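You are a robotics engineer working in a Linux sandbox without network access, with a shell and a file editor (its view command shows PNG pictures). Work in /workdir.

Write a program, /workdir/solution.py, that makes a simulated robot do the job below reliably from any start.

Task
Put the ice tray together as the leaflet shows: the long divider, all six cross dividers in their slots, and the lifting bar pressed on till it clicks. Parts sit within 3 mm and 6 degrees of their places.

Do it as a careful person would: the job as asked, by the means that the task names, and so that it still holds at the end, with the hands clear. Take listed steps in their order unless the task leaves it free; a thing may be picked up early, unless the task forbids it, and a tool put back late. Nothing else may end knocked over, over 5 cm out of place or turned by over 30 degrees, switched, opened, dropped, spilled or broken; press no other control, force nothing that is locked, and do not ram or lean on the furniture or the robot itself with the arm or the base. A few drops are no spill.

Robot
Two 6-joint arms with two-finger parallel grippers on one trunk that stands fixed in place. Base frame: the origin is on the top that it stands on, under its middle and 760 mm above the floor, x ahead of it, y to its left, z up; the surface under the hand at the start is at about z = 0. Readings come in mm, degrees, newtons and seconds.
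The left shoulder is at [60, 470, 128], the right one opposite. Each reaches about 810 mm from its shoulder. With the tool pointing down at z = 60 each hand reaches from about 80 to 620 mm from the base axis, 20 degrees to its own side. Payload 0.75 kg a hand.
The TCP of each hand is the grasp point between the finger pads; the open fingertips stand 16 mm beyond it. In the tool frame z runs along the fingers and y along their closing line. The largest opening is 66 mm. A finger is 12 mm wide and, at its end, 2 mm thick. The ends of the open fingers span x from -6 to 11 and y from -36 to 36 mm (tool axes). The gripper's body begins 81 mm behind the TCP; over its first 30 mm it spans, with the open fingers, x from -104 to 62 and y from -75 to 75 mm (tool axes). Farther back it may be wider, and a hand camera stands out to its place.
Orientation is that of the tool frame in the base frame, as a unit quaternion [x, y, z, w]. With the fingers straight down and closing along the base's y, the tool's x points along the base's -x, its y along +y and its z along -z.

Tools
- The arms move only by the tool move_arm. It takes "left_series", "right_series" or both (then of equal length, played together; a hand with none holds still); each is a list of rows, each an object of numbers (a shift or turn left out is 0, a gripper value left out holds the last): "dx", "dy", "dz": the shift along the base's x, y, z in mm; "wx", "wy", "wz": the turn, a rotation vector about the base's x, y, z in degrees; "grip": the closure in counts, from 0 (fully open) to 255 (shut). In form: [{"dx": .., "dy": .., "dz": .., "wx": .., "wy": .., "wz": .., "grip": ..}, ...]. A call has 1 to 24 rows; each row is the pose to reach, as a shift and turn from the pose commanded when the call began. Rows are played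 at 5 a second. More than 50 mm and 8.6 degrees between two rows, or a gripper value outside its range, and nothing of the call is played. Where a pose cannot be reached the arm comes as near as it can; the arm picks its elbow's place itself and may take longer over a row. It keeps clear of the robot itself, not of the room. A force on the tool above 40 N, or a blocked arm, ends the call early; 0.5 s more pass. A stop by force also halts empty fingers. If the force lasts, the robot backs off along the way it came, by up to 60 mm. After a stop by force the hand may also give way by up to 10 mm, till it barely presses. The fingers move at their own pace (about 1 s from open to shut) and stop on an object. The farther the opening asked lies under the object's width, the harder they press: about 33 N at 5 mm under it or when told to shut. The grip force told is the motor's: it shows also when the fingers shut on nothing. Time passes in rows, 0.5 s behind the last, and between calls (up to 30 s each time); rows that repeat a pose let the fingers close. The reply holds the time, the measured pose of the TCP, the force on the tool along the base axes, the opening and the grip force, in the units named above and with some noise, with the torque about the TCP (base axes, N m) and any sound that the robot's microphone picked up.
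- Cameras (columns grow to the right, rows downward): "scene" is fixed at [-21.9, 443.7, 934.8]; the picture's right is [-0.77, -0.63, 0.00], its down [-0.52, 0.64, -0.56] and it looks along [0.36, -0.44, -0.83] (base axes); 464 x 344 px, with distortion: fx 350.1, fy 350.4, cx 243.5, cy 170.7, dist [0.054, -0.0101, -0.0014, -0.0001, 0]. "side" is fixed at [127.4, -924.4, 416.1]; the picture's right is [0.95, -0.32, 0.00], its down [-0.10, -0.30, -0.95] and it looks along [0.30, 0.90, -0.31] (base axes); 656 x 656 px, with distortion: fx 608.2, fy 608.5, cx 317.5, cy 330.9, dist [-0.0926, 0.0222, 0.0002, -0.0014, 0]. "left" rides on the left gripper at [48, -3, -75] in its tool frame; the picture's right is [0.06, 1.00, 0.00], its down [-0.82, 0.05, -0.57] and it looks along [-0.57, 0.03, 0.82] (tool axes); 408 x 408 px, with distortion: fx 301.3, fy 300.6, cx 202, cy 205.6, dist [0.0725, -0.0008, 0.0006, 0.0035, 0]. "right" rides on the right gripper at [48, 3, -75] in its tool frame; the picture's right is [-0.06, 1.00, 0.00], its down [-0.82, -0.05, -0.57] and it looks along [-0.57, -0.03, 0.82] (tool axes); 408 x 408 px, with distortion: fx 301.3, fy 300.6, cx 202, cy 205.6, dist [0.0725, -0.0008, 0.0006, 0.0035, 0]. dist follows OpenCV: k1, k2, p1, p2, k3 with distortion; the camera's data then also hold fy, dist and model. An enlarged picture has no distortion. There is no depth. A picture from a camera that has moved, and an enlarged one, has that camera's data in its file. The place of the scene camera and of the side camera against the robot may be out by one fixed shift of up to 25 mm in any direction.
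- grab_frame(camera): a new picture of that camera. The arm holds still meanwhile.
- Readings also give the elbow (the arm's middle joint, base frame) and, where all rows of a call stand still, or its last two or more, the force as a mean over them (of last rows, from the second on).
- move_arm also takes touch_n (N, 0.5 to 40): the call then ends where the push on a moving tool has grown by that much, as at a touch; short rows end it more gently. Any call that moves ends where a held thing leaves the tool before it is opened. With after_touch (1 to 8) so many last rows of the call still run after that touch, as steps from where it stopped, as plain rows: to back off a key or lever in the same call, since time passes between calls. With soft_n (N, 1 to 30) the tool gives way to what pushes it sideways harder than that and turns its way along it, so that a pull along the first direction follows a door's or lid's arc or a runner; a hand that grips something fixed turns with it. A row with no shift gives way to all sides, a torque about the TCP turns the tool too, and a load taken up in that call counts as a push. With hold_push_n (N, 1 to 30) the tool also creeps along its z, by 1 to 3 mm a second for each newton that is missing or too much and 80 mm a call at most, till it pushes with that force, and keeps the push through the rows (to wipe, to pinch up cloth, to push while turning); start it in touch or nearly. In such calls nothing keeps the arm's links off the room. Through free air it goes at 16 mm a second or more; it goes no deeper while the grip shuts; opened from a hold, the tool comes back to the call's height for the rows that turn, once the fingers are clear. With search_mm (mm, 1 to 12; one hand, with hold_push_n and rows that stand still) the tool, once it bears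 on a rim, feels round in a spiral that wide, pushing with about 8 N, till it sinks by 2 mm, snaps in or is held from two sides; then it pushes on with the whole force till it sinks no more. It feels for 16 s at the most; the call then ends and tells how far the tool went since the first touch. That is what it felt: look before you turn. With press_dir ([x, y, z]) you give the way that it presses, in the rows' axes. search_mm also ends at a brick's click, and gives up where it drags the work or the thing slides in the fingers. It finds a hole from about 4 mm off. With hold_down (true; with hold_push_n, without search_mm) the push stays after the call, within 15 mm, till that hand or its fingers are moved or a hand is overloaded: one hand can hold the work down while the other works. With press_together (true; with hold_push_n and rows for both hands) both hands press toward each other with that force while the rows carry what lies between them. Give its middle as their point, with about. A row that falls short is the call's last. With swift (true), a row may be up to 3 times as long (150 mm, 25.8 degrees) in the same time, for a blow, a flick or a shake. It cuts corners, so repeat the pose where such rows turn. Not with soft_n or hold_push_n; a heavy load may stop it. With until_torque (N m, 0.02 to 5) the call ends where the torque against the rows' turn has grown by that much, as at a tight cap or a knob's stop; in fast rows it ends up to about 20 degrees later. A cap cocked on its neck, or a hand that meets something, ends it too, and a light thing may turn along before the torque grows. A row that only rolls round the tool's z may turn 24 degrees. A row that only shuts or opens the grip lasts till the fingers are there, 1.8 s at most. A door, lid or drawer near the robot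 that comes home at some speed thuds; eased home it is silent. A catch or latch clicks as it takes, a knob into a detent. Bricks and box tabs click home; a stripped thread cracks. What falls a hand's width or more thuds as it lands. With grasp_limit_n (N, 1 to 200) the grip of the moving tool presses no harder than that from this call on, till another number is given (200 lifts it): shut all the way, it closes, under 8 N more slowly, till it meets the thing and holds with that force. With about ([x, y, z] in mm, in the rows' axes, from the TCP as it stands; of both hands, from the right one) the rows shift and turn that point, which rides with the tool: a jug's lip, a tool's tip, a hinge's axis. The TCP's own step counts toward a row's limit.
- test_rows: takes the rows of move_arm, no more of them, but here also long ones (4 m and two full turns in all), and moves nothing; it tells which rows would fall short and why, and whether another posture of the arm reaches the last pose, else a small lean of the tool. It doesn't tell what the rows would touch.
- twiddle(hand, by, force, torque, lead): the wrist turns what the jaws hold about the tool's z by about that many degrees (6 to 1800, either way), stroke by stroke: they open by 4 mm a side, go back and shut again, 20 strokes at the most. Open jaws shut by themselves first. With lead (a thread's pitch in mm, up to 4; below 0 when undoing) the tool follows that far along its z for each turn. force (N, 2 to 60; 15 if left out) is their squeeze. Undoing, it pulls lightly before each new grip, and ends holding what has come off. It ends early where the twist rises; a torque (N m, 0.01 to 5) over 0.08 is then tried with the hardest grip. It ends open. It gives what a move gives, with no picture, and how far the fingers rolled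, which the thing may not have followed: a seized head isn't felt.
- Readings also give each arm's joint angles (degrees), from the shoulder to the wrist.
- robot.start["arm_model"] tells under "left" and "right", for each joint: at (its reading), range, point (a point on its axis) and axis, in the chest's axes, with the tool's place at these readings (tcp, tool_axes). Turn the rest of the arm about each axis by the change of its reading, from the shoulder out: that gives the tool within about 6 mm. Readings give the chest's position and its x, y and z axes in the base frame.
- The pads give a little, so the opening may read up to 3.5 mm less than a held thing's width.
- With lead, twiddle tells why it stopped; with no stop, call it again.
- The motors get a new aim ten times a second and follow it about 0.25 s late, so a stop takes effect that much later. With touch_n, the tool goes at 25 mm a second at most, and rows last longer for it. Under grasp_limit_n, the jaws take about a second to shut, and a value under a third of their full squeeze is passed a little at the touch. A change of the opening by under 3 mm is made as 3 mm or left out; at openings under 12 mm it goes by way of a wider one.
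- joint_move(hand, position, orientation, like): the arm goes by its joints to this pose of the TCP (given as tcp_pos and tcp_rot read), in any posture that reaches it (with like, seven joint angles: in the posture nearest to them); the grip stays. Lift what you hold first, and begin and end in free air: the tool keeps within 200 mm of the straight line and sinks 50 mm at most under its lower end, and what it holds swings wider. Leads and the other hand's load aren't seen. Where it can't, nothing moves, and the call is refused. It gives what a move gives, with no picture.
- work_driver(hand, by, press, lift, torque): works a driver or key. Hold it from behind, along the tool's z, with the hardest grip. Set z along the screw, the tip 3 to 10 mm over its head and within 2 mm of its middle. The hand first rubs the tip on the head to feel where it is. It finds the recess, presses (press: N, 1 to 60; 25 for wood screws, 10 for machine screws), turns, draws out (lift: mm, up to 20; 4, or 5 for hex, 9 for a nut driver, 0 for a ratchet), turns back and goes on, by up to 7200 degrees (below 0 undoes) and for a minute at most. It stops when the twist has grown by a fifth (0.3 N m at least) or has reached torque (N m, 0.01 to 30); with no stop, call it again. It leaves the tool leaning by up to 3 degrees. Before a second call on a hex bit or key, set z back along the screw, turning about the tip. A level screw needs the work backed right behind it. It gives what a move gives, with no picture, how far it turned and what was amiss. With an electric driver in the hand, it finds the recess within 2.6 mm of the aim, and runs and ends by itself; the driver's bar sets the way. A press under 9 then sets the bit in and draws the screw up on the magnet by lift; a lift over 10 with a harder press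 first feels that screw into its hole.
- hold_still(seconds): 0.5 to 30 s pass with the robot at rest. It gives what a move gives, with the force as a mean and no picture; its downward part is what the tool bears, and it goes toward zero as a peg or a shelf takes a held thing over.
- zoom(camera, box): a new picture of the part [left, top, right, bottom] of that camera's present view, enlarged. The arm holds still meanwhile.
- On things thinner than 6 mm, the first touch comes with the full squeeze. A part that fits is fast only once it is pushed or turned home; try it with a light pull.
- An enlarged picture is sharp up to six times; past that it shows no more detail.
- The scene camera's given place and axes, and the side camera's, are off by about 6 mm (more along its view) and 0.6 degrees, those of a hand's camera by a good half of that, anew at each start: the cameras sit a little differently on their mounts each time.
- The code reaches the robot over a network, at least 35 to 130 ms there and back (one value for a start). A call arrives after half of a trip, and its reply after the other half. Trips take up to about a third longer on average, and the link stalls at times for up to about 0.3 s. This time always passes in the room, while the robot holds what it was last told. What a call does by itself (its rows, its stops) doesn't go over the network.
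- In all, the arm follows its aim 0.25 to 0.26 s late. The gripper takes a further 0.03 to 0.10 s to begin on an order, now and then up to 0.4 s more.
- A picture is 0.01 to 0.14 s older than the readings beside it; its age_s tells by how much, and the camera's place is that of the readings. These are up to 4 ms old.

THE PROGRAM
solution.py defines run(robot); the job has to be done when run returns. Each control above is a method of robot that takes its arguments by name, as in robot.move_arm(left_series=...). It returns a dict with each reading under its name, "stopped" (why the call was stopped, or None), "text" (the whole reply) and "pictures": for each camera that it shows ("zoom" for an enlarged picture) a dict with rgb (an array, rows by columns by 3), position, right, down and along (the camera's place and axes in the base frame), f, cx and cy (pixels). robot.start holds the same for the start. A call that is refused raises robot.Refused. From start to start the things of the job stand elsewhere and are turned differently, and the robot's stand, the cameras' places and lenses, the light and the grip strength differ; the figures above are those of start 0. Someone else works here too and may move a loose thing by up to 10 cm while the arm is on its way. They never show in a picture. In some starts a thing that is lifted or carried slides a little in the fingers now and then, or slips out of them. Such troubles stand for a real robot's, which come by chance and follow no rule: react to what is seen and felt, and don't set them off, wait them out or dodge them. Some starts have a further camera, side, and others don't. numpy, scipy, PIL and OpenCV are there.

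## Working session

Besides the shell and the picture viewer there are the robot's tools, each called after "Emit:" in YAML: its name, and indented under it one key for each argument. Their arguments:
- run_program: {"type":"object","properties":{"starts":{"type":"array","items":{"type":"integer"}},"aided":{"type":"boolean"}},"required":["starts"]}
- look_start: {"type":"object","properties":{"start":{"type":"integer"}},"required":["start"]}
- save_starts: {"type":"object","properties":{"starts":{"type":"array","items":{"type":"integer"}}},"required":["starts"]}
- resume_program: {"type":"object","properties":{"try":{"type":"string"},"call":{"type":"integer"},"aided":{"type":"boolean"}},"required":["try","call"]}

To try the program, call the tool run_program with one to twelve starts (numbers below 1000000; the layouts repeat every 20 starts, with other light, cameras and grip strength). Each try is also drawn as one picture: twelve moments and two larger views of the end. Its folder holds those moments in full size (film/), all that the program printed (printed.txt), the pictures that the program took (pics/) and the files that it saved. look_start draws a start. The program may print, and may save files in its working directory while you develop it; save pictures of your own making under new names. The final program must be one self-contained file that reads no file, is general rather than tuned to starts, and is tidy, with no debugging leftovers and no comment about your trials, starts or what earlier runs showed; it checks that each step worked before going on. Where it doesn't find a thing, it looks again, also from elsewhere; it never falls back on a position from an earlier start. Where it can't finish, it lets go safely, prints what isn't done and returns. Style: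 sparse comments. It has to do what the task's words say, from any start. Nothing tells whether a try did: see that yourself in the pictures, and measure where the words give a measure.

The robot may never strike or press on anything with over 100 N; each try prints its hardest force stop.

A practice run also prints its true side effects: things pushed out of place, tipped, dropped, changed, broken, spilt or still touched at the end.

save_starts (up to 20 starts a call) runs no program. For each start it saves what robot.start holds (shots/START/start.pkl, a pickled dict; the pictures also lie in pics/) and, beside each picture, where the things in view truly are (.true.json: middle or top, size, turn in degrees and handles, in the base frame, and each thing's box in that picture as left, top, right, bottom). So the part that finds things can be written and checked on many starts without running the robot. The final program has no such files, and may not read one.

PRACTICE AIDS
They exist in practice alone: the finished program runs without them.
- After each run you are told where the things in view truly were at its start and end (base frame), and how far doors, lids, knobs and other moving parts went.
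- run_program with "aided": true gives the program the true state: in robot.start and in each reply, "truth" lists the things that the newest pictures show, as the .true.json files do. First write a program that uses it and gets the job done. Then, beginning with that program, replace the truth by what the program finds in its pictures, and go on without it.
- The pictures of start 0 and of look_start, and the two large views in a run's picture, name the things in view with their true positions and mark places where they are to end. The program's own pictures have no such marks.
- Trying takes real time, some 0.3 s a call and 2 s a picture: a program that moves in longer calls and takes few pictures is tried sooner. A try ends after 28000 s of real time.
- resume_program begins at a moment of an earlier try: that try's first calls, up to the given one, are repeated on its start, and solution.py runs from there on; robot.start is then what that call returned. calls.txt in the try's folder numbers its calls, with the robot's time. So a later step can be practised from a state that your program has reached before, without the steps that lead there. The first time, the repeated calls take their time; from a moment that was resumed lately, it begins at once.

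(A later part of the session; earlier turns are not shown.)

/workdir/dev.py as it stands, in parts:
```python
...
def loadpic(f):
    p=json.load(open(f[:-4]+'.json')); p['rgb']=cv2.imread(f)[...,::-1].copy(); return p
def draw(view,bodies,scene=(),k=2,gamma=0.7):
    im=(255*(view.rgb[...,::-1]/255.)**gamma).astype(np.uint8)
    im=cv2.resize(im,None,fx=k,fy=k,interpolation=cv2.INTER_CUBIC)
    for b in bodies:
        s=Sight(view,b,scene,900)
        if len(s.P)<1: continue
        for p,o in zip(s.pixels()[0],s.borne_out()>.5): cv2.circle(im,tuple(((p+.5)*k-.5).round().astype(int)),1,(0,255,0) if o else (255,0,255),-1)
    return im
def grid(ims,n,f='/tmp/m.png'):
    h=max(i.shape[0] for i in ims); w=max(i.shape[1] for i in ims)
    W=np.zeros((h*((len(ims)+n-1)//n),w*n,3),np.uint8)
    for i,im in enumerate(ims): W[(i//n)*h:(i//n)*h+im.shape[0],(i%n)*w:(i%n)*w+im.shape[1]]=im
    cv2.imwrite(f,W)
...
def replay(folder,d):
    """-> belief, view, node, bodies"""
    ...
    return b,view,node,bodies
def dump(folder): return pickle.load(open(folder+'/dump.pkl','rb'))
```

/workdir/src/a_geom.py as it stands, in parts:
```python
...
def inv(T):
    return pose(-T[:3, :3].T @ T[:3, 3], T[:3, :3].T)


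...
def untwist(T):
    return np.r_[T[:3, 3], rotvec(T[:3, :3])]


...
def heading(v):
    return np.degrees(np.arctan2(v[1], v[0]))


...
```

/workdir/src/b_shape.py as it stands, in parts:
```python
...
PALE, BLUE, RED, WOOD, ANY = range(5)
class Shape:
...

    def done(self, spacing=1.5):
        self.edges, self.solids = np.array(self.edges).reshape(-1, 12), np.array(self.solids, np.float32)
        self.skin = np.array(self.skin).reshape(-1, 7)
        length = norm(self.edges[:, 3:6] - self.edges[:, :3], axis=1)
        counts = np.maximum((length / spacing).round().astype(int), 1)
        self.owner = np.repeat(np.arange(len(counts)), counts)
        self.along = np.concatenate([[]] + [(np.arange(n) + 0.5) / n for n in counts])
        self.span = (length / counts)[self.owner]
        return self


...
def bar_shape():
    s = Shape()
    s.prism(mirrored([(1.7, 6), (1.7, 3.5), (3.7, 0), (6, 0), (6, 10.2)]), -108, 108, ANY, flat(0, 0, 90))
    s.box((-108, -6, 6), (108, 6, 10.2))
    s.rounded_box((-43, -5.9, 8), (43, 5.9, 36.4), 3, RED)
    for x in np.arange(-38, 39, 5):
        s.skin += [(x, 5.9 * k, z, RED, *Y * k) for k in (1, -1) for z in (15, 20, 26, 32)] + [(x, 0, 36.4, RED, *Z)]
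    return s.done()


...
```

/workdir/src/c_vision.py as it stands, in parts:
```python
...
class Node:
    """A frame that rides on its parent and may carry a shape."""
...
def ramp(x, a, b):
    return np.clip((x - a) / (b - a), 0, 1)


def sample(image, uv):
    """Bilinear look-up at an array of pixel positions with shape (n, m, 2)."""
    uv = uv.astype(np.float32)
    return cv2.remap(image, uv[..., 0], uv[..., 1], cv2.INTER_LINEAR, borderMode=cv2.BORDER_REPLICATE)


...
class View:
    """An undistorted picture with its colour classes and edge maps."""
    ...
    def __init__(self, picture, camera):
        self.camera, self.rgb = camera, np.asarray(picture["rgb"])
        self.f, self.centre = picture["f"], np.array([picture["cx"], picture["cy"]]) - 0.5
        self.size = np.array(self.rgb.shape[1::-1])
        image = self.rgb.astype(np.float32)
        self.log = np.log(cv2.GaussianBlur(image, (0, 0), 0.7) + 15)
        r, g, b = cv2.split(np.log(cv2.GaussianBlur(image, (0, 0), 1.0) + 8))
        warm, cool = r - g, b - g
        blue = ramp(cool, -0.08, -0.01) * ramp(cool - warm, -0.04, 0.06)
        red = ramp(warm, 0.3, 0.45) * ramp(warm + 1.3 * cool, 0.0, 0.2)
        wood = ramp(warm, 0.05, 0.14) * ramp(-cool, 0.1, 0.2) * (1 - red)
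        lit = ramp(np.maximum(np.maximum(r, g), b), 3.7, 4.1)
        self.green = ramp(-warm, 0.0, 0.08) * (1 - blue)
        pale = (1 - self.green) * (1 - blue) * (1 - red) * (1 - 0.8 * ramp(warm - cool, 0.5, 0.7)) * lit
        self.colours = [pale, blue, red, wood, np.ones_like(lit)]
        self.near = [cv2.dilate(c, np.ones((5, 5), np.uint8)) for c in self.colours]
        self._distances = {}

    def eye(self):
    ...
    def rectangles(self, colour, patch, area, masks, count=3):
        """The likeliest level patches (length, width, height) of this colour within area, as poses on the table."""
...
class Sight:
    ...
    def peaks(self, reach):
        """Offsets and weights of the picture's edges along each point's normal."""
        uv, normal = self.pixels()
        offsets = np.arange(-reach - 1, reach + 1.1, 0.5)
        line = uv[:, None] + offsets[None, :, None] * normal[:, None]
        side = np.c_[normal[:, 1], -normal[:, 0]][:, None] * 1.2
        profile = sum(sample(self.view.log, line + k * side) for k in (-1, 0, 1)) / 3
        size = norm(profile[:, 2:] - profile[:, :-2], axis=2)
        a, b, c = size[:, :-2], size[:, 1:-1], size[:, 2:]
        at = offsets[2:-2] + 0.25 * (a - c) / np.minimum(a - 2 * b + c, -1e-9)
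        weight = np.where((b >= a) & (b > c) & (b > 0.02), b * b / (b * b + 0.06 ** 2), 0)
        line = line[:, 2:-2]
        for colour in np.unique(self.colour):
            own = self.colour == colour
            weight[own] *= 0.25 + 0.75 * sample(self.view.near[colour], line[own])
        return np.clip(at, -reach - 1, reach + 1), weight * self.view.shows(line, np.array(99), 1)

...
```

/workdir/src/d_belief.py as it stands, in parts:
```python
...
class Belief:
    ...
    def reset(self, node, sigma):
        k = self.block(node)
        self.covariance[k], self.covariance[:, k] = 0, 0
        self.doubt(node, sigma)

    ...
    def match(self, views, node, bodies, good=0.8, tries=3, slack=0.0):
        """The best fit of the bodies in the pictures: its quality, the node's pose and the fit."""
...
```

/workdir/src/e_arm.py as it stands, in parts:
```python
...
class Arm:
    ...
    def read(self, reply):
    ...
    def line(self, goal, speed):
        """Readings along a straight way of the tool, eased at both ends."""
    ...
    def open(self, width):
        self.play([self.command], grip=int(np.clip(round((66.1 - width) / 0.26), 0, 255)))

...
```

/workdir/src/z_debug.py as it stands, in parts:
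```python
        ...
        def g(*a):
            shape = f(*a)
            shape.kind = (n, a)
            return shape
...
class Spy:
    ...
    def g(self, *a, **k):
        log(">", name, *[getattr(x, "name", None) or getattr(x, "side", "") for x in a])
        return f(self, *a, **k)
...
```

Emit:
run_program:
  starts: [1,16]

```text
start 1: the program ran to its end; ended at 158 s after 106 calls; force stops 1, the hardest at 49 N; side effects: none; picture: runs/017_start1/film.png
truly, at the start (base frame, mm): ice tray middle [270.0, -20.0, 18.0], turned -97.0 degrees; long divider middle [338.0, -310.0, 31.0], turned -90.0 degrees; cross divider middle [308.0, 355.0, 34.0], turned 0.0 degrees; cross divider middle [308.0, 317.0, 34.0], turned 0.0 degrees; cross divider middle [308.0, 279.0, 34.0], turned 0.0 degrees; cross divider middle [308.0, 241.0, 34.0], turned 0.0 degrees; cross divider middle [308.0, 203.0, 34.0], turned 0.0 degrees; cross divider middle [308.0, 165.0, 34.0], turned 0.0 degrees; lifting bar middle [232.0, -356.0, 11.0], turned 90.0 degrees; divider rack middle [308.0, 260.0, 11.0], turned -90.0 degrees; coffee mill crank middle [650.0, -14.0, 237.0], turned to 0.0 degrees (shut 0.0, open 360.0); drying board middle [308.0, -310.0, 11.0], turned -90.0 degrees; ice tray leaflet middle [632.0, -336.0, 133.0], turned -96.0 degrees; nutcracker lever middle [667.0, 412.0, 200.0], turned to 100.0 degrees (shut 0.0, open 100.0)
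truly, at the end (base frame, mm): ice tray middle [239.0, -33.0, 18.0], turned -157.0 degrees; long divider middle [240.0, -33.0, 25.0], turned -157.0 degrees; cross divider middle [308.0, 355.0, 34.0], turned 0.0 degrees; cross divider middle [308.0, 317.0, 34.0], turned 0.0 degrees; cross divider middle [308.0, 279.0, 34.0], turned 0.0 degrees; cross divider middle [308.0, 241.0, 34.0], turned 0.0 degrees; cross divider middle [308.0, 203.0, 34.0], turned 0.0 degrees; cross divider middle [308.0, 165.0, 34.0], turned 0.0 degrees; lifting bar middle [232.0, -356.0, 11.0], turned 90.0 degrees; drying board middle [308.0, -310.0, 11.0], turned -90.0 degrees; divider rack middle [308.0, 260.0, 11.0], turned -90.0 degrees; ice tray leaflet middle [632.0, -336.0, 133.0], turned -96.0 degrees; coffee mill crank middle [650.0, -14.0, 237.0], turned to 0.0 degrees (shut 0.0, open 360.0); nutcracker middle [527.0, 412.0, 29.0], turned -90.0 degrees; nutcracker lever middle [667.0, 412.0, 200.0], turned to 100.0 degrees (shut 0.0, open 100.0); crisper box middle [475.0, 556.0, 86.0], turned -90.0 degrees
truly, parts that move: coffee mill crank turns from 0 (shut) to 360 (open) degrees: 0 at the start, 0 to 0 on the way, 0 at the end; nutcracker lever turns from 0 (shut) to 100 (open) degrees: 100 at the start, 100 to 100 on the way, 100 at the end
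^^^^^^
  File "solution.py", line 798, in follow
    self.play(commands)
    ~~~~~~~~~^^^^^^^^^^
  File "solution.py", line 759, in play
    self.check(self.robot.move_arm(**{self.side + "_series": rows}))
    ~~~~~~~~~~^^^^^^^^^^^^^^^^^^^^^^^^^^^^^^^^^^^^^^^^^^^^^^^^^^^^^^
  File "solution.py", line 767, in check
    raise Trouble(f"the {self.side} arm was stopped ({reply['stopped']})")
<run_path>.Trouble: the right arm was stopped (stopped in row 2 (right hand): the force on the tool passed its limit at 49 N (the readings are from after the stop); the commanded pose is now the measured one)

start 16: the program ran to its end; ended at 230 s after 154 calls; force stops 0; side effects: ice bar is still touched; picture: runs/017_start16/film.png
truly, at the start (base frame, mm): ice tray middle [337.0, -15.0, 18.0], turned 173.0 degrees; long divider middle [329.0, -288.0, 31.0], turned -94.0 degrees; cross divider middle [309.0, 352.0, 34.0], turned 2.0 degrees; cross divider middle [311.0, 314.0, 34.0], turned 2.0 degrees; cross divider middle [312.0, 276.0, 34.0], turned 2.0 degrees; cross divider middle [314.0, 238.0, 34.0], turned 2.0 degrees; cross divider middle [315.0, 200.0, 34.0], turned 2.0 degrees; cross divider middle [317.0, 162.0, 34.0], turned 2.0 degrees; lifting bar middle [300.0, -300.0, 16.0], turned -94.0 degrees; divider rack middle [313.0, 257.0, 11.0], turned -88.0 degrees; drying board middle [299.0, -286.0, 11.0], turned -94.0 degrees; coffee mill crank middle [650.0, -14.0, 237.0], turned to 0.0 degrees (shut 0.0, open 360.0); nutcracker lever middle [667.0, 412.0, 200.0], turned to 100.0 degrees (shut 0.0, open 100.0)
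truly, at the end (base frame, mm): ice tray middle [258.0, -26.0, 18.0], turned -158.0 degrees; long divider middle [257.0, -26.0, 25.0], turned -158.0 degrees; cross divider middle [309.0, 352.0, 34.0], turned 2.0 degrees; cross divider middle [311.0, 314.0, 34.0], turned 2.0 degrees; cross divider middle [312.0, 276.0, 34.0], turned 2.0 degrees; cross divider middle [314.0, 238.0, 34.0], turned 2.0 degrees; cross divider middle [315.0, 200.0, 34.0], turned 2.0 degrees; cross divider middle [317.0, 162.0, 34.0], turned 2.0 degrees; lifting bar middle [258.0, -28.0, 56.0], turned -158.0 degrees; drying board middle [299.0, -286.0, 11.0], turned -94.0 degrees; divider rack middle [313.0, 257.0, 11.0], turned -88.0 degrees; coffee mill crank middle [650.0, -14.0, 237.0], turned to 0.0 degrees (shut 0.0, open 360.0)
truly, parts that move: coffee mill crank turns from 0 (shut) to 360 (open) degrees: 0 at the start, 0 to 0 on the way, 0 at the end; nutcracker lever turns from 0 (shut) to 100 (open) degrees: 100 at the start, 100 to 100 on the way, 100 at the end
Traceback (most recent call last):
  File "solution.py", line 1514, in run
    _run(Spy(robot))
    ~~~~^^^^^^^^^^^^
  File "solution.py", line 1383, in run
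    job.install(part)
    ~~~~~~~~~~~^^^^^^
  File "solution.py", line 1357, in install
    self.insert(arm, part, grasp)
    ~~~~~~~~~~~^^^^^^^^^^^^^^^^^^
  File "solution.py", line 1502, in g
    return f(self, *a, **k)
  File "solution.py", line 1323, in insert
    raise Trouble(f"the {part.name} did not go home")
<run_path>.Trouble: the lifting bar did not go home
```

```bash
cd /workdir && sed -n '/> find/,$p' runs/017_start1/log.txt | grep -v -E "^ |Trace" | cut -c1-200 | sed -n '1,14p;/pick lifting/,$p' | head -70; echo; sed -n '/> pick lifting/,$p' runs/017_start16/log.txt | grep -v -E "^ |Trace"| cut -c1-200 | head -90
```

```text
[  4   2.1] > find board 
[  7   6.8] m003 R board    q=0.49 d=[ -2.1 -60.9   3.5  -1.5   0.8  -0.1] s=[27.  24.3 11.3  2.7  2.8  4.5] t=0.6
[  7   6.8] m004 R board    q=0.80 d=[ 2.   1.2  1.5  0.8 -0.8 -0.2] s=[27.  24.3 11.3  2.7  2.8  4.5] t=0.2
[  7   6.8] > find rack 
[ 10  11.2] m005 L rack     q=0.91 d=[-0.1 -5.5 -0.  -0.2 -0.4 -2. ] s=[27.2 24.2 10.9  2.5  2.9  4.5] t=0.5
[ 10  11.2] > find tray 
[ 13  16.5] m006 R tray     q=0.78 d=[-1.6  1.3  1.8 -0.7 -0.2  1.3] s=[ 8.8 11.6  4.4  0.4  0.8  3.5] t=0.6
[ 15  20.8] m007 L tray     q=0.81 d=[ 3.9 -1.5 -1.4  0.3  0.7  5.1] s=[7.3 9.4 4.1 1.  0.8 2. ] t=0.4
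[ 15  20.8] > slide_tray 
[ 22  34.4] m008 R tray     q=0.83 d=[-3.   1.9 -1.3  0.1  0.3  0.3] s=[3.1 3.3 3.7 0.4 0.5 0.5] t=0.4
[ 23  34.4] m009 L tray     q=0.83 d=[-4.  -0.8  9.3  0.5 -0.2 -0.2] s=[2.6 3.1 3.7 0.5 0.5 0.5] t=0.3
[ 26  38.0] m010 R tray     q=0.87 d=[ 0.5  0.1 -0.2  0.1  0.1 -0.1] s=[0.8 0.8 0.5 0.1 0.1 0.3] t=0.4
[ 27  38.0] m011 L tray     q=0.83 d=[-0.   0.1  0.1  0.1 -0.4  0.1] s=[0.8 0.8 0.7 0.2 0.2 0.3] t=0.3
[ 31  43.8] gap 2.5 3 32.9
[ 95 132.3] > pick lifting bar
[ 95 132.3] > locate lifting bar
[ 98 138.7] m051 R board    q=0.94 d=[ 3.4  1.5 -0.8  0.2 -0.3 -0.3] s=[3.3 3.  2.2 0.4 0.4 0.5] t=0.3
[100 144.3] m052 R board    q=0.92 d=[ 3.4 -0.5 -1.5  0.1 -0.4  0.1] s=[2.4 3.1 2.1 0.5 0.3 0.4] t=0.3
[100 144.3] m053 F lifting  q=0.68 d=[ 1.4 -1.3 -5.5 -0.5  1.   1. ] s=[ 6.  7.  7. 10.  5.  3.] t=0.7
[100 144.3] m054 F lifting  q=0.81 d=[-1.4 -4.3 -2.   9.   1.4 -0.7] s=[ 6.  7.  7. 10.  5.  3.] t=0.3
[100 144.3] m055 F lifting  q=0.71 d=[15.7 20.  -6.3 -6.7 -0.9  5.5] s=[ 6.  7.  7. 10.  5.  3.] t=0.6
[100 144.3] m056 F lifting  q=0.84 d=[  5.6 -26.4   2.5 -15.8   0.5  -0.2] s=[ 6.  7.  7. 10.  5.  3.] t=0.3
[100 144.3] m057 F lifting  q=0.54 d=[18.7 22.9 15.8 -2.2 -0.8  1.3] s=[ 6.  7.  7. 10.  5.  3.] t=0.5
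[100 144.3] inspect 0.84 [ 210.5 -348.9    1.2] up [10.   0.1 -0.7] 90.54473366903628
[100 144.3] grasp ('right', 2, array([-52.8,  13. ,   5.1]), np.float64(-0.2)) ('right', 2, array([-59.2,  13. ,   5.1]), np.float64(-0.2)) ('right', 2, array([59.2, 13. ,  5.1]), np.float64(-0.3))
[103 151.7] m058 R board    q=0.74 d=[-1.3 -0.8 -0.2  1.5  0.6 -0. ] s=[2.  2.5 2.2 0.5 0.3 0.4] t=0.4
[103 151.7] m059 R lifting  q=0.97 d=[-0.   1.3  1.2  1.8  0.  -0.2] s=[1.9 1.6 1.9 2.  1.1 1. ] t=0.4
[105 155.1] m060 R board    q=0.66 d=[-0.1  2.4 -3.3  0.2 -0.3 -0.6] s=[0.9 1.2 1.  0.3 0.1 0.3] t=0.5
[105 155.1] m061 R lifting  q=0.94 d=[ 0.   0.9  0.7  0.9  0.3 -1.1] s=[0.6 0.7 0.5 0.4 0.2 0.4] t=0.5
[106 158.1] STOPPED move_arm stopped in row 2 (right hand): the force on the tool passed its limit at 49 N (the readings are from after the stop); the commanded pose is now the measured one
<run_path>.Trouble: the right arm was stopped (stopped in row 2 (right hand): the force on the tool passed its limit at 49 N (the readings are from after the stop); the commanded pose is now the measu

[106 158.1] tray [243.5 -33.8   0.1] 24.0
[106 158.1] rack [308.9 263.3  -0.1] 91.5
[106 158.1] board [ 307.3 -308.4   -0.3] -89.8
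[106 158.1] left offsets [ 0.6 -0.2  0.3  0.  -1.5 -1.5]
[106 158.1] right offsets [-0.8 -0.3 -0.4  2.   1.  -1.2]
[106 158.1] cpu 31.574754819

[ 78  97.5] > pick lifting bar
[ 78  97.5] > locate lifting bar
[ 81 103.8] m041 R board    q=0.90 d=[-3.9  1.5 -0.1  0.6  0.6  0.5] s=[3.5 3.1 2.3 0.3 0.4 0.5] t=0.3
[ 83 108.8] m042 R tray     q=0.94 d=[-3.4 -1.   2.1 -0.4 -0.5 -0.4] s=[3.9 2.9 3.  0.3 0.5 0.5] t=0.4
[ 85 112.5] m043 R tray     q=0.90 d=[ 0.8  2.1  0.1  0.1 -0.   0.2] s=[2.9 2.8 3.3 0.3 0.4 0.4] t=0.3
[ 85 112.5] m044 F lifting  q=0.12 d=[ 0.8  0.7  0.   2.1 -0.3 -0. ] s=[ 6.  7.  7. 10.  5.  3.] t=1.2
[ 85 112.5] m045 F lifting  q=0.12 d=[ 5.  -1.1 -0.4  5.8 -0.4  0.3] s=[ 6.  7.  7. 10.  5.  3.] t=1.0
[ 85 112.5] m046 F lifting  q=0.13 d=[ 0.9  0.4  0.8  2.6 -0.2  0.2] s=[ 6.  7.  7. 10.  5.  3.] t=0.8
[ 85 112.5] m047 F lifting  q=0.14 d=[ 1.1 -0.6  1.  -0.3  0.7 -0.1] s=[ 6.  7.  7. 10.  5.  3.] t=1.2
[ 85 112.5] m048 F lifting  q=0.15 d=[ 0.2 -1.2 -0.7 -3.5  0.2 -0.4] s=[ 6.  7.  7. 10.  5.  3.] t=1.0
[ 85 112.5] inspect 0.15 [ 361.6 -126.1   28.2] up [-8.8  2.4 -4. ] 74.96741982572968
[ 87 119.8] m049 R board    q=0.90 d=[-1.2  0.7  0.7  0.   0.1  0. ] s=[2.  2.1 1.4 0.2 0.3 0.4] t=0.2
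[ 89 124.5] m050 R board    q=0.96 d=[-1.2  2.5  1.2  0.6  0.1 -0.2] s=[2.4 2.4 2.1 0.4 0.4 0.4] t=0.2
[ 89 124.5] m051 F lifting  q=0.05 d=[-7.  -1.5 -5.5 -8.1  2.6 -6.7] s=[ 6.  7.  7. 10.  5.  3.] t=1.2
[ 89 124.5] m052 F lifting  q=0.09 d=[-10.8  41.2 -22.1 -25.4  -6.    6.4] s=[ 6.  7.  7. 10.  5.  3.] t=1.0
[ 89 124.5] m053 F lifting  q=0.05 d=[  1.5  -0.4 -10.8  -3.8  -1.6  -3.1] s=[ 6.  7.  7. 10.  5.  3.] t=0.7
[ 89 124.5] m054 F lifting  q=0.07 d=[-17.7  11.2 -44.1   5.7  -1.5   0.6] s=[ 6.  7.  7. 10.  5.  3.] t=0.9
[ 89 124.5] m055 F lifting  q=0.08 d=[ 2.  10.1  6.8 26.4 21.3 -6.5] s=[ 6.  7.  7. 10.  5.  3.] t=1.0
[ 89 124.5] inspect 0.09 [338.8 -96.3  44.3] up [ 0.6 -7.1  7. ] 13.364242758045167
[ 92 135.5] m056 R board    q=0.94 d=[-0.1 -1.5 -1.6 -0.2 -0.2  0.3] s=[3.1 3.3 2.6 0.4 0.4 0.4] t=0.3
[ 94 139.6] m057 R board    q=0.94 d=[-0.1  0.5  0.4 -0.3  0.3 -0.3] s=[2.3 3.  1.9 0.5 0.3 0.4] t=0.3
[ 96 143.1] m058 R board    q=0.91 d=[ 0.5 -0.1  0.4 -0.1 -0.1 -0. ] s=[2.2 2.7 2.7 0.5 0.3 0.4] t=0.2
[ 96 143.1] m059 F lifting  q=0.66 d=[-2.8 -1.3 -0.   2.9  0.8  1.2] s=[ 6.  7.  7. 10.  5.  3.] t=1.1
[ 96 143.1] m060 F lifting  q=0.49 d=[-6.5 -5.4 -1.3 -8.   2.6 -0.6] s=[ 6.  7.  7. 10.  5.  3.] t=1.1
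[ 96 143.1] m061 F lifting  q=0.81 d=[-4.7 -5.  -5.8 -7.9 -1.2  1.3] s=[ 6.  7.  7. 10.  5.  3.] t=0.5
[ 96 143.1] m062 F lifting  q=0.45 d=[  0.2 -12.2  -0.8  -5.5   1.1  -0.7] s=[ 6.  7.  7. 10.  5.  3.] t=0.9
[ 96 143.1] m063 F lifting  q=0.81 d=[-4.6 11.5 -4.6 20.1 -2.1  0.6] s=[ 6.  7.  7. 10.  5.  3.] t=0.5
[ 96 143.1] inspect 0.81 [ 320.5 -300.4   15.9] up [-9.8  0.6  2.1] 86.50946630607078
[ 96 143.1] grasp ('right', 4, array([-96.8, -13. ,   5.1]), np.float64(6.0)) ('right', 4, array([-103.2,  -13. ,    5.1]), np.float64(6.0)) ('right', 1, array([-30.8, -13. ,  18.2]), np.float64(-1.7)
[ 99 152.0] m064 R board    q=0.92 d=[-0.4 -0.5 -0.6 -0.   0.1  0.2] s=[1.9 2.6 1.9 0.5 0.3 0.4] t=0.3
[ 99 152.0] m065 R lifting  q=0.89 d=[ -0.4  -0.7  -0.5 -13.   -0.   -0.9] s=[2.1 1.6 2.  2.  1.1 1. ] t=0.4
[101 155.3] m066 R board    q=0.84 d=[ 0.1  0.   0.6 -0.2  0.1 -0.1] s=[1.2 1.6 1.2 0.3 0.2 0.3] t=0.3
[101 155.3] m067 R lifting  q=0.92 d=[ 1.   0.8  0.2 -0.9 -0.2 -0.8] s=[0.6 0.8 0.5 0.6 0.2 0.3] t=0.5
[103 157.4] m068 R board    q=0.87 d=[-0.1  0.1  0.4 -0.3 -0.  -0.1] s=[0.6 0.7 0.4 0.1 0.1 0.2] t=0.3
[103 157.4] m069 R lifting  q=0.95 d=[ 0.7  0.  -0.1 -0.4 -0.  -0.4] s=[0.4 0.4 0.3 0.4 0.1 0.2] t=0.5
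[106 161.2] at grasp [-0.  -0.8 -0.5  0.   0.   0.2]
[108 163.3] gap 9.0 10.2 31.9
[111 166.1] m070 R lifting  q=0.93 d=[-0.5 -0.4  0.3 -0.6 -0.3  0.2] s=[2.2 2.3 0.4 3.4 0.4 1.9] t=0.4
[111 166.1] in hand [-0.2 -0.9  0.2 -0.6 -0.3  0.1]
[111 166.1] > hand_over right lifting bar 
[113 171.4] m071 R lifting  q=0.47 d=[ 0.   3.  -0.1  0.5  0.2  1.8] s=[1.7 1.6 0.2 0.5 0.2 1.6] t=0.8
[113 171.4] m072 R lifting  Wq=0.47 d=[ 0.9  4.2 -0.1  0.3  0.2  2.6] s=[1.7 1.6 0.2 0.5 0.2 1.6] t=1.0
[113 171.4] in hand [-0.2 -0.9  0.2 -0.6 -0.3  0.1]
[118 181.8] m073 L lifting  q=0.77 d=[-1.6  1.2  1.1  0.1  0.4  3. ] s=[4.5 4.3 4.  0.7 0.7 1.7] t=0.7
[120 184.8] m074 L lifting  q=0.94 d=[ 0.4  1.4  1.8  0.8 -0.3  0.2] s=[0.9 0.8 1.1 0.2 0.4 0.2] t=0.4
[122 186.2] m075 L lifting  q=0.96 d=[ 0.3  0.3  0.8  0.5 -0.1  0.1] s=[0.6 0.4 0.6 0.2 0.2 0.1] t=0.4
[125 189.7] at grasp [-0.8  0.2  0.3 -0.1  0.3 -0.2]
[127 192.0] gap 10.9 12.0 32.0
[132 200.1] m076 L lifting  q=0.90 d=[ 2.3  0.6  1.9  0.7 -0.1 -0. ] s=[2.3 0.4 3.1 0.4 1.9 0.4] t=0.3
[132 200.1] in hand [ 3.2  0.4  3.   0.5 -0.1 -0. ]
[132 200.1] > insert left lifting bar 
[138 208.8] m077 R tray     q=0.94 d=[-1.2 -0.9  3.  -0.3  0.2 -0.1] s=[4.1 3.6 4.5 0.4 0.5 0.5] t=0.4
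[138 208.8] m078 R lifting  q=0.91 d=[ 4.3  6.9 -5.1  0.7  0.2 -0.3] s=[3.8 2.1 4.4 0.6 1.7 0.6] t=0.5
[138 208.8] m079 L tray     q=0.89 d=[ 0.3 -2.  -5.2 -1.1  0.2 -0.5] s=[1.8 1.2 2.1 0.3 0.3 0.3] t=0.3
[138 208.8] m080 L lifting  q=0.80 d=[-0.7  0.3  0.1  0.5 -0.3  0.5] s=[1.8 0.2 2.7 0.2 1.6 0.2] t=0.5
[138 208.8] error [ 2.6  5.2 38.7  0.4  0.   1. ]
[145 215.9] m081 R tray     q=0.93 d=[0.  0.2 0.7 0.1 0.  0.2] s=[0.8 0.7 0.5 0.1 0.1 0.3] t=0.3
[145 215.9] m082 R lifting  q=0.91 d=[ 1.1  0.9 -1.5  0.3  0.2 -0.5] s=[1.9 0.6 2.8 0.3 1.6 0.2] t=0.3
[145 215.9] m083 L tray     q=0.90 d=[ 0.4 -0.3 -0.5 -0.3 -0.1 -0.3] s=[0.9 0.7 0.7 0.2 0.1 0.3] t=0.2
[145 215.9] m084 L lifting  q=0.85 d=[-0.4  0.1  0.9  0.1 -0.4  0.3] s=[1.7 0.2 2.7 0.2 1.6 0.2] t=0.3
[145 215.9] error [-0.1 -0.2 28.   0.1  0.1  0.1]
[148 221.8] m085 R tray     q=0.91 d=[ 0.  -0.   0.2 -0.  -0.   0.4] s=[0.7 0.7 0.4 0.1 0.1 0.2] t=0.4
[148 221.8] m086 R lifting  q=0.93 d=[ 1.4  0.9 -2.   0.1  0.1 -0.6] s=[1.8 0.5 2.7 0.2 1.6 0.2] t=0.4
[148 221.8] m087 L tray     q=0.88 d=[-0.1 -0.1 -0.2 -0.3  0.1 -0.4] s=[0.7 0.7 0.5 0.1 0.1 0.2] t=0.3
[148 221.8] m088 L lifting  q=0.85 d=[-0.5 -0.   1.5 -0.1 -0.3  0.3] s=[1.7 0.2 2.7 0.2 1.6 0.2] t=0.4
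[148 221.8] error [-1.6 -1.5 14.8 -0.3  0.2  0. ]
[151 227.0] m089 R tray     q=0.81 d=[-0.1 -0.5 -0.3 -0.1  0.1  0.3] s=[0.7 0.6 0.3 0.1 0.1 0.2] t=0.3
[151 227.0] m090 R lifting  q=0.96 d=[ 1.4  0.4 -1.5 -0.2 -0.6 -0.5] s=[1.8 0.4 2.7 0.2 1.6 0.2] t=0.3
[151 227.0] m091 L tray     q=0.88 d=[-0.1  0.3 -0.2 -0.1 -0.  -0.3] s=[0.7 0.6 0.5 0.1 0.1 0.2] t=0.2
[151 227.0] m092 L lifting  q=0.86 d=[ 0.3 -0.1  2.2 -0.3 -0.4  0.3] s=[1.7 0.2 2.7 0.2 1.6 0.2] t=0.3
[151 227.0] error [-0.5 -2.   7.3 -0.7 -0.7  0.1]
[154 229.6] m093 R tray     q=0.79 d=[-0.2 -0.7 -0.5 -0.1  0.1  0.3] s=[0.6 0.6 0.3 0.1 0.1 0.2] t=0.6
[154 229.6] m094 R lifting  q=0.96 d=[ 0.4  0.2 -1.9 -0.1 -0.5 -0.3] s=[1.8 0.4 2.7 0.2 1.6 0.2] t=0.4
[154 229.6] m095 L tray     q=0.91 d=[-0.2  0.2 -0.2 -0.1 -0.1 -0.3] s=[0.7 0.6 0.4 0.1 0.1 0.2] t=0.3
[154 229.6] m096 L lifting  q=0.86 d=[ 0.4  0.   2.1 -0.1 -0.5  0.2] s=[1.7 0.2 2.7 0.2 1.6 0.2] t=0.3
[154 229.6] error [-0.3 -2.   6.8 -0.8 -0.8  0.1]
<run_path>.Trouble: the lifting bar did not go home

[154 229.6] tray [260.4 -26.3  -0.1] -158.5
[154 229.6] rack [313.9 250.5   0. ] 91.9
[154 229.6] board [ 301.9 -286.     0.2] -94.0
[154 229.6] left offsets [-0.2  0.6 -0.8 -0.7  0.7 -1.8]
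[154 229.6] right offsets [ 0.7 -0.  -0.1 -1.7 -0.7 -4.4]
[154 229.6] cpu 53.745796493
```

View /workdir/runs/017_start1/film.png

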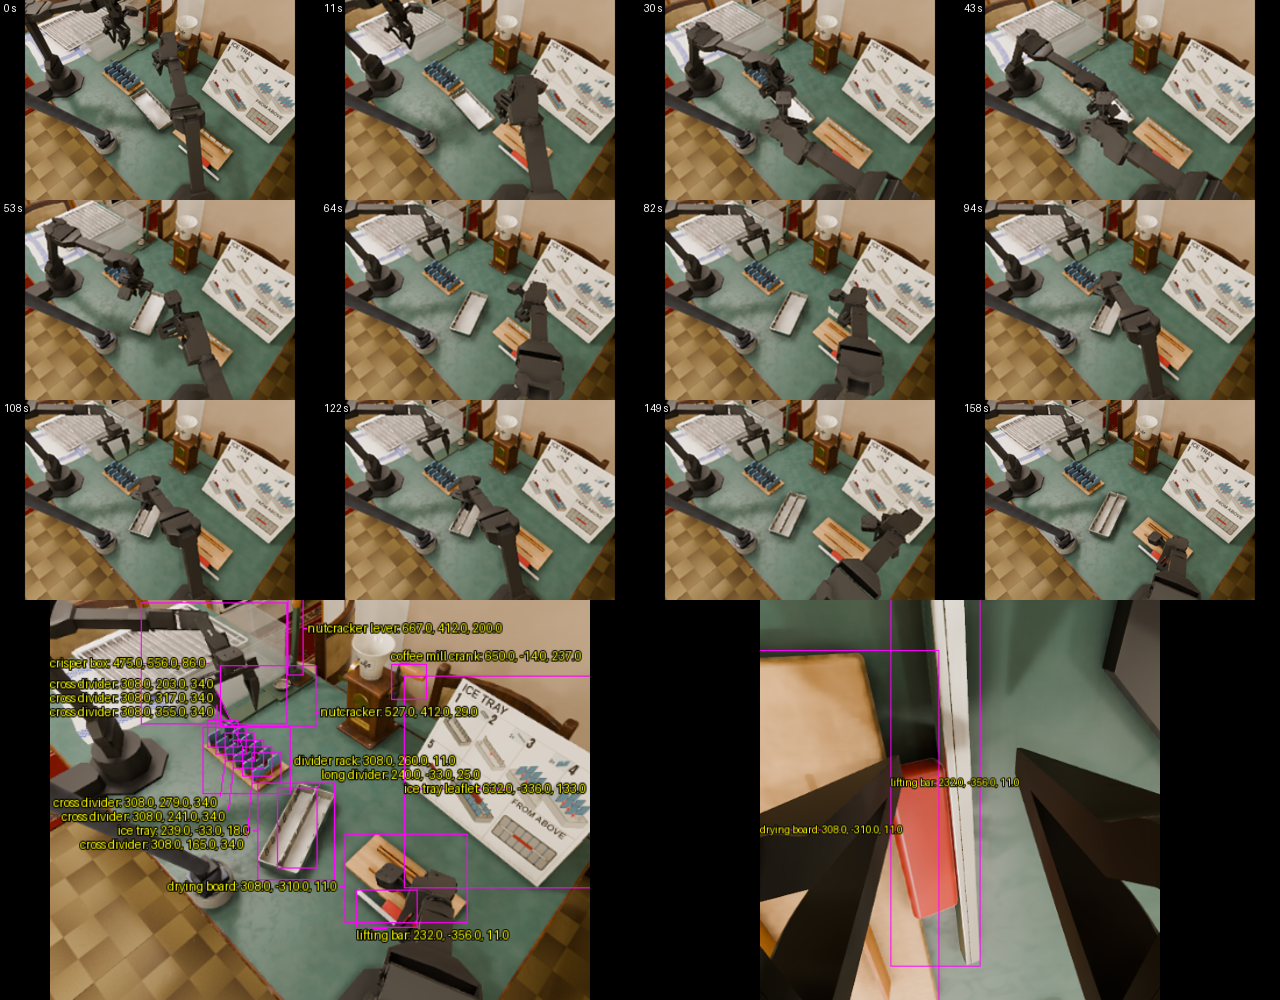

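```bash
cd /workdir && tail -4 runs/017_start1/calls.txt | cut -c1-400; python3 - <<'E'
import cv2,numpy as np
a=[cv2.imread(f'runs/017_start1/m{n:03d}.jpg') for n in (54,56)]
b=[cv2.imread(f'runs/017_start1/m{n:03d}.jpg') for n in (59,61)]
cv2.imwrite('/tmp/m.png',cv2.resize(np.vstack([a[1],np.hstack(b)]),None,fx=.8,fy=.8,interpolation=cv2.INTER_AREA))
b=[cv2.imread(f'runs/017_start16/m{n:03d}.jpg') for n in (41,71,90,92)]
cv2.imwrite('/tmp/n.png',cv2.resize(np.vstack([np.hstack(b[:2]),np.hstack(b[2:])]),None,fx=.8,fy=.8,interpolation=cv2.INTER_AREA))
E
```

```text
103 151.8 s zoom
104 155.1 s move_arm
105 155.3 s zoom
106 158.1 s move_armTraceback (most recent call last):
  File "<stdin>", line 4, in <module>
    return _nx.concatenate(arrs, 0, dtype=dtype, casting=casting)
           ~~~~~~~~~~~~~~~^^^^^^^^^^^^^^^^^^^^^^^^^^^^^^^^^^^^^^^
ValueError: all the input array dimensions except for the concatenation axis must match exactly, but along dimension 1, the array at index 0 has size 816 and the array at index 1 has size 1632
```

View /tmp/m.png

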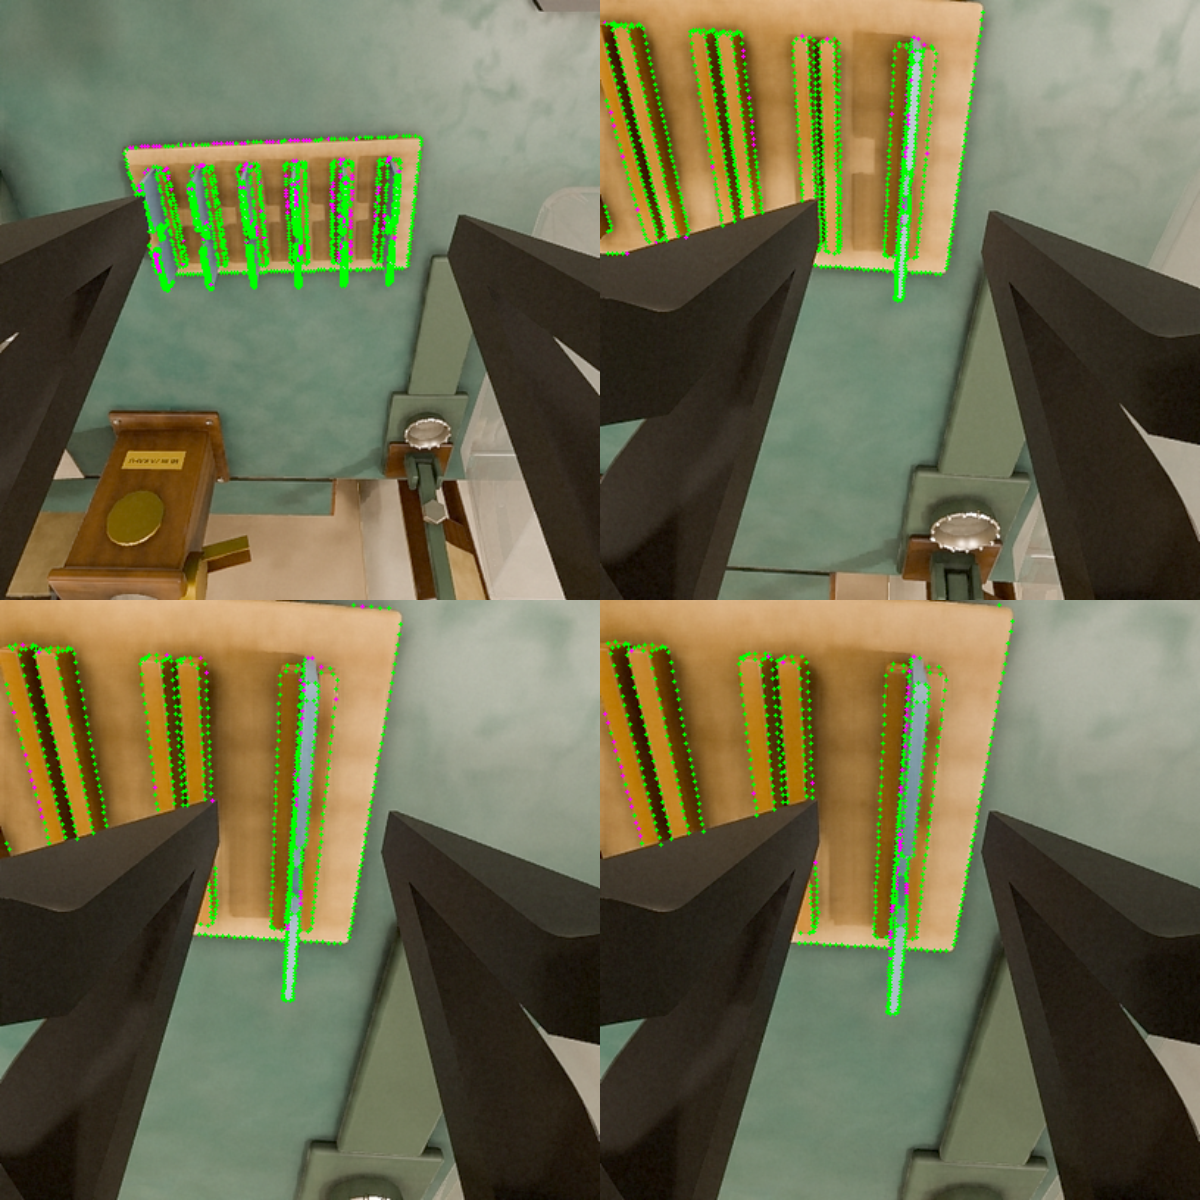

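View /tmp/n.png

```text
The path /tmp/n.png does not exist. Please provide a valid path.
```

```bash
cd /workdir && python3 - <<'E'
import cv2,numpy as np
a=[cv2.imread(f'runs/017_start1/m{n:03d}.jpg') for n in (54,56,59,61)]
cv2.imwrite('/tmp/m.png',cv2.resize(np.vstack([np.hstack(a[:2]),np.hstack(a[2:])]),None,fx=.7,fy=.7,interpolation=cv2.INTER_AREA))
b=[cv2.imread(f'runs/017_start16/m{n:03d}.jpg') for n in (41,71,90,92)]
cv2.imwrite('/tmp/n.png',cv2.resize(np.vstack([np.hstack(b[:2]),np.hstack(b[2:])]),None,fx=.75,fy=.75,interpolation=cv2.INTER_AREA))
E
```

```text
(no output)
```

View /tmp/m.png

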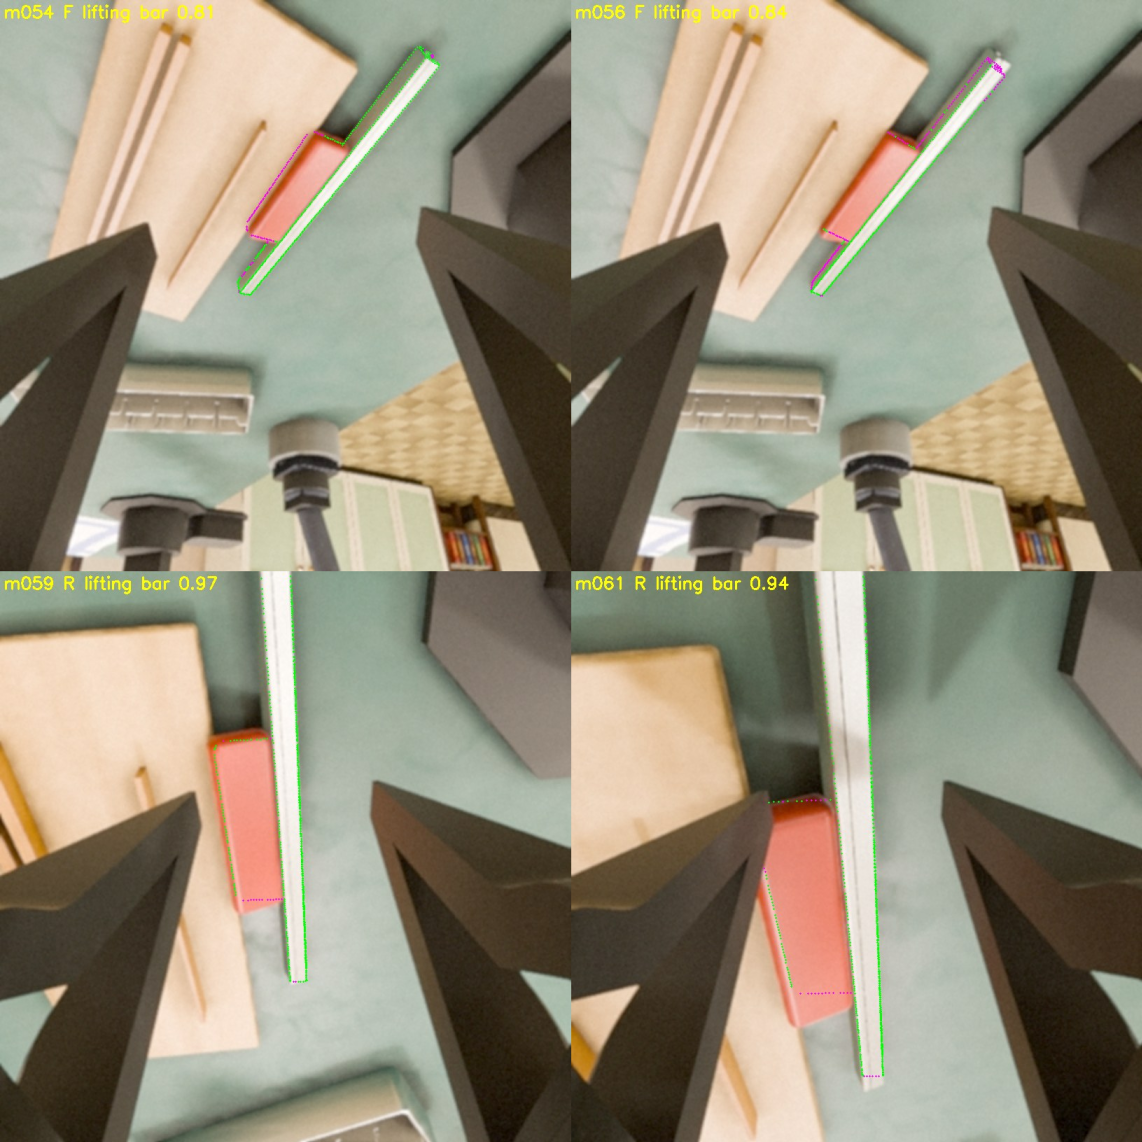

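View /tmp/n.png

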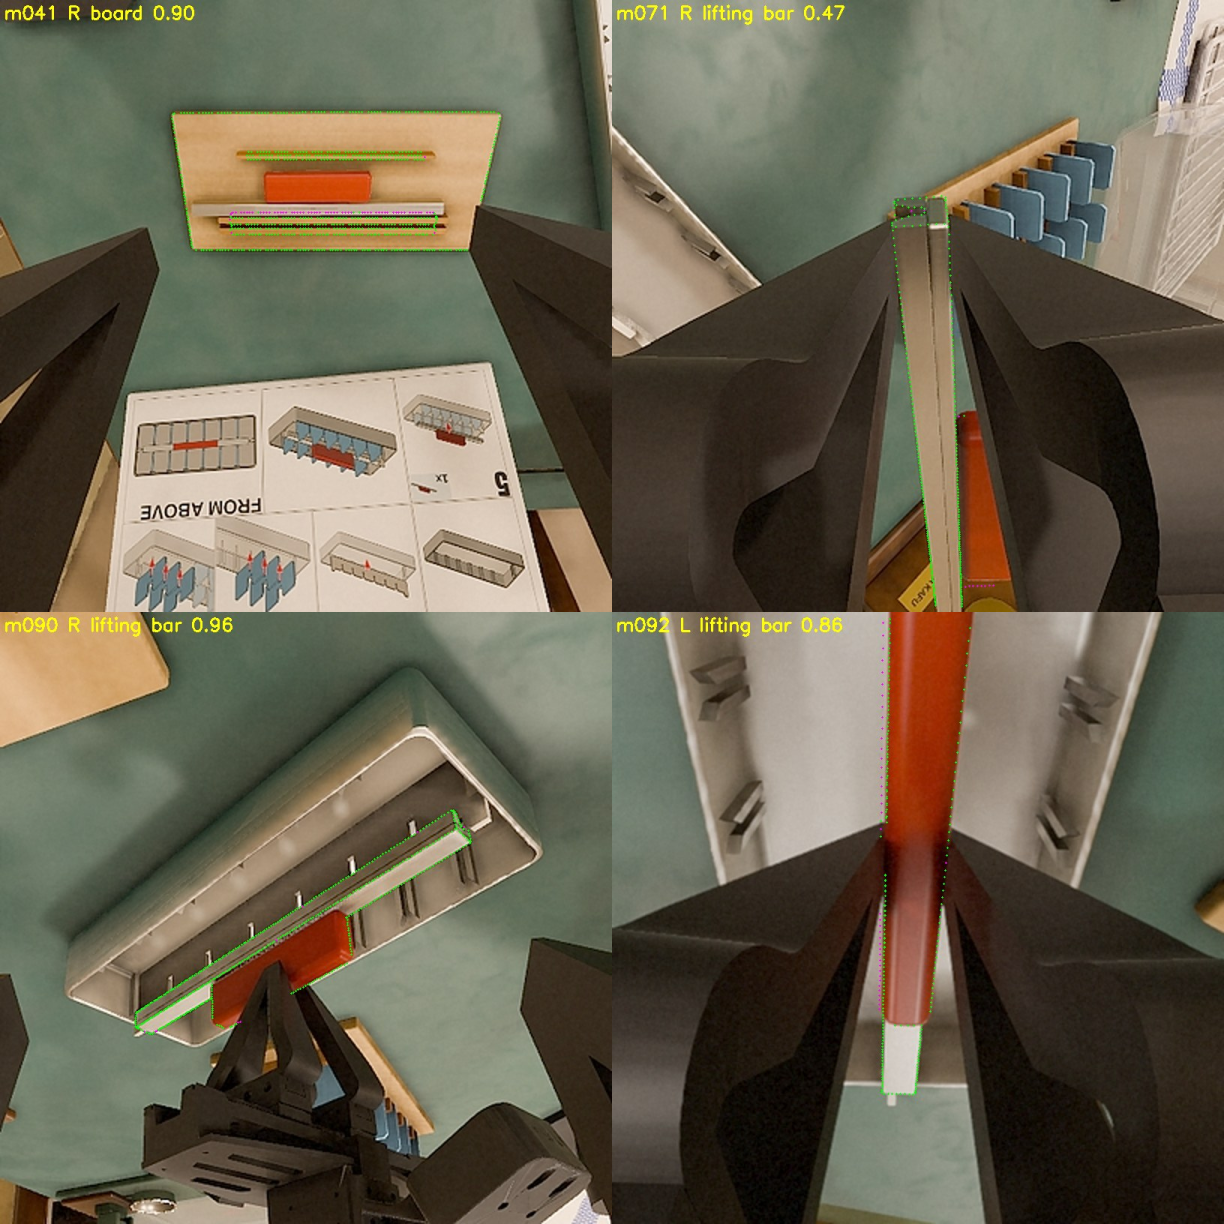

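```bash
cd /workdir && python3 - <<'E'
def sub(f,a,b,n=1):
    s=open(f).read(); assert s.count(a)>=1,(f,a); open(f,'w').write(s.replace(a,b) if n==0 else s.replace(a,b,n))
f='src/c_vision.py'
sub(f,"red = ramp(warm, 0.3, 0.45) * ramp(warm + 1.3 * cool, 0.0, 0.2)","hue = (np.exp(warm) - 1) / np.maximum(np.exp(warm) - np.exp(cool), 1e-3)\n        red = ramp(warm, 0.25, 0.4) * ramp(hue, 0.64, 0.76)")
sub(f,"        self._distances = {}\n","        self.near[RED] *= cv2.dilate(1 - red, np.ones((5, 5), np.uint8))\n        self._distances = {}\n")
sub(f,"weight[own] *= 0.25 + 0.75 * sample(self.view.near[colour], line[own])","least = 0.05 if colour == RED else 0.25\n            weight[own] *= least + (1 - least) * sample(self.view.near[colour], line[own])")
f='src/b_shape.py'
sub(f,"    def done(self, spacing=1.5):\n",'    def done(self, spacing=1.5, favour=0.0):\n        """Spreads points along the edges; favour gives short edges more than their share."""\n')
sub(f,"counts = np.maximum((length / spacing).round().astype(int), 1)","counts = np.maximum((length / spacing * (20 / np.maximum(length, 10)) ** favour).round().astype(int), 1)")
sub(f,"[(x, 0, 36.4, RED, *Z)]\n    return s.done()","[(x, 0, 36.4, RED, *Z)]\n    return s.done(1.2, 0.55)")
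f='dev.py'
sub(f,"def dump(folder)","def zoomview(folder,call,T):\n    return View(loadpic(sorted(glob.glob(folder+'/pics/*_zoom.png'),key=lambda f:int(f.split('/')[-1].split('_')[0]))[call]),Node(T))\ndef dump(folder)")
E
cat > t1.py <<'E'
exec(open('dev.py').read())
ims=[]
for f,ns in (('runs/017_start1',(51,54,59,61)),('runs/017_start16',(41,61,71,92))):
    D=dump(f)
    for n in ns:
        d=[x for x in D if x['n']==n][0]
        b,view,node,bodies=replay(f,d)
        if 'bar' in d['name']:
            if n in(59,61) and f[-2:]!='16': b.reset(node,[3,4,4,10,2,2])
            q,T,fit=b.match([view],node,bodies); print(f,n,round(q,2),T[:3,3],T[:3,2]*10,untwist(inv(d['node'])@T)); node.T=T
        else:
            print([ (g[:2,3],heading(g[:3,0])) for g in view.rectangles(RED,(86,20,20),(100,480,-500,-100),[],3)])
        im=draw(view,bodies,b.scene,k=1,gamma=1); im[...,0]=np.maximum(im[...,0],view.colours[RED]*255); ims.append(im)
grid(ims,4)
E
python3 t1.py
```

```text
[(array([ 236., -356.]), np.float64(90.0)), (array([ 236., -384.]), np.float64(90.0)), (array([ 236., -328.]), np.float64(95.0))]
runs/017_start1 54 0.78 [ 213.9 -352.3    0.8] [ 9.3 -1.   3.5] [  2.2 -10.5  -7.2  -0.6  -5.5   6.1]
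runs/017_start1 59 0.84 [ 212.8 -354.2   10. ] [10.   0.1 -0.3] [-5.3  8.9  1.7 -2.7  0.1 -1.5]
runs/017_start1 61 0.81 [ 211.5 -349.2    3.7] [ 9.9  0.1 -1.2] [0.  1.2 0.7 0.9 0.3 1.7]
[(array([ 296., -296.]), np.float64(90.0)), (array([ 296., -268.]), np.float64(90.0)), (array([ 296., -296.]), np.float64(65.0))]
runs/017_start16 61 0.95 [ 320.8 -299.9   15.2] [-10.    0.6   0.2] [ -4.2  -4.4  -6.2 -18.9  -1.5  -0.1]
runs/017_start16 71 0.95 [279.4   2.5 154.7] [0.1 7.1 7.1] [-0.4  4.1 -0.1  0.3  0.2  2.8]
runs/017_start16 92 0.89 [259.7 -28.5  38.2] [-0.1  0.  10. ] [-1.1  0.   1.   0.1 -0.2  0.3]
```

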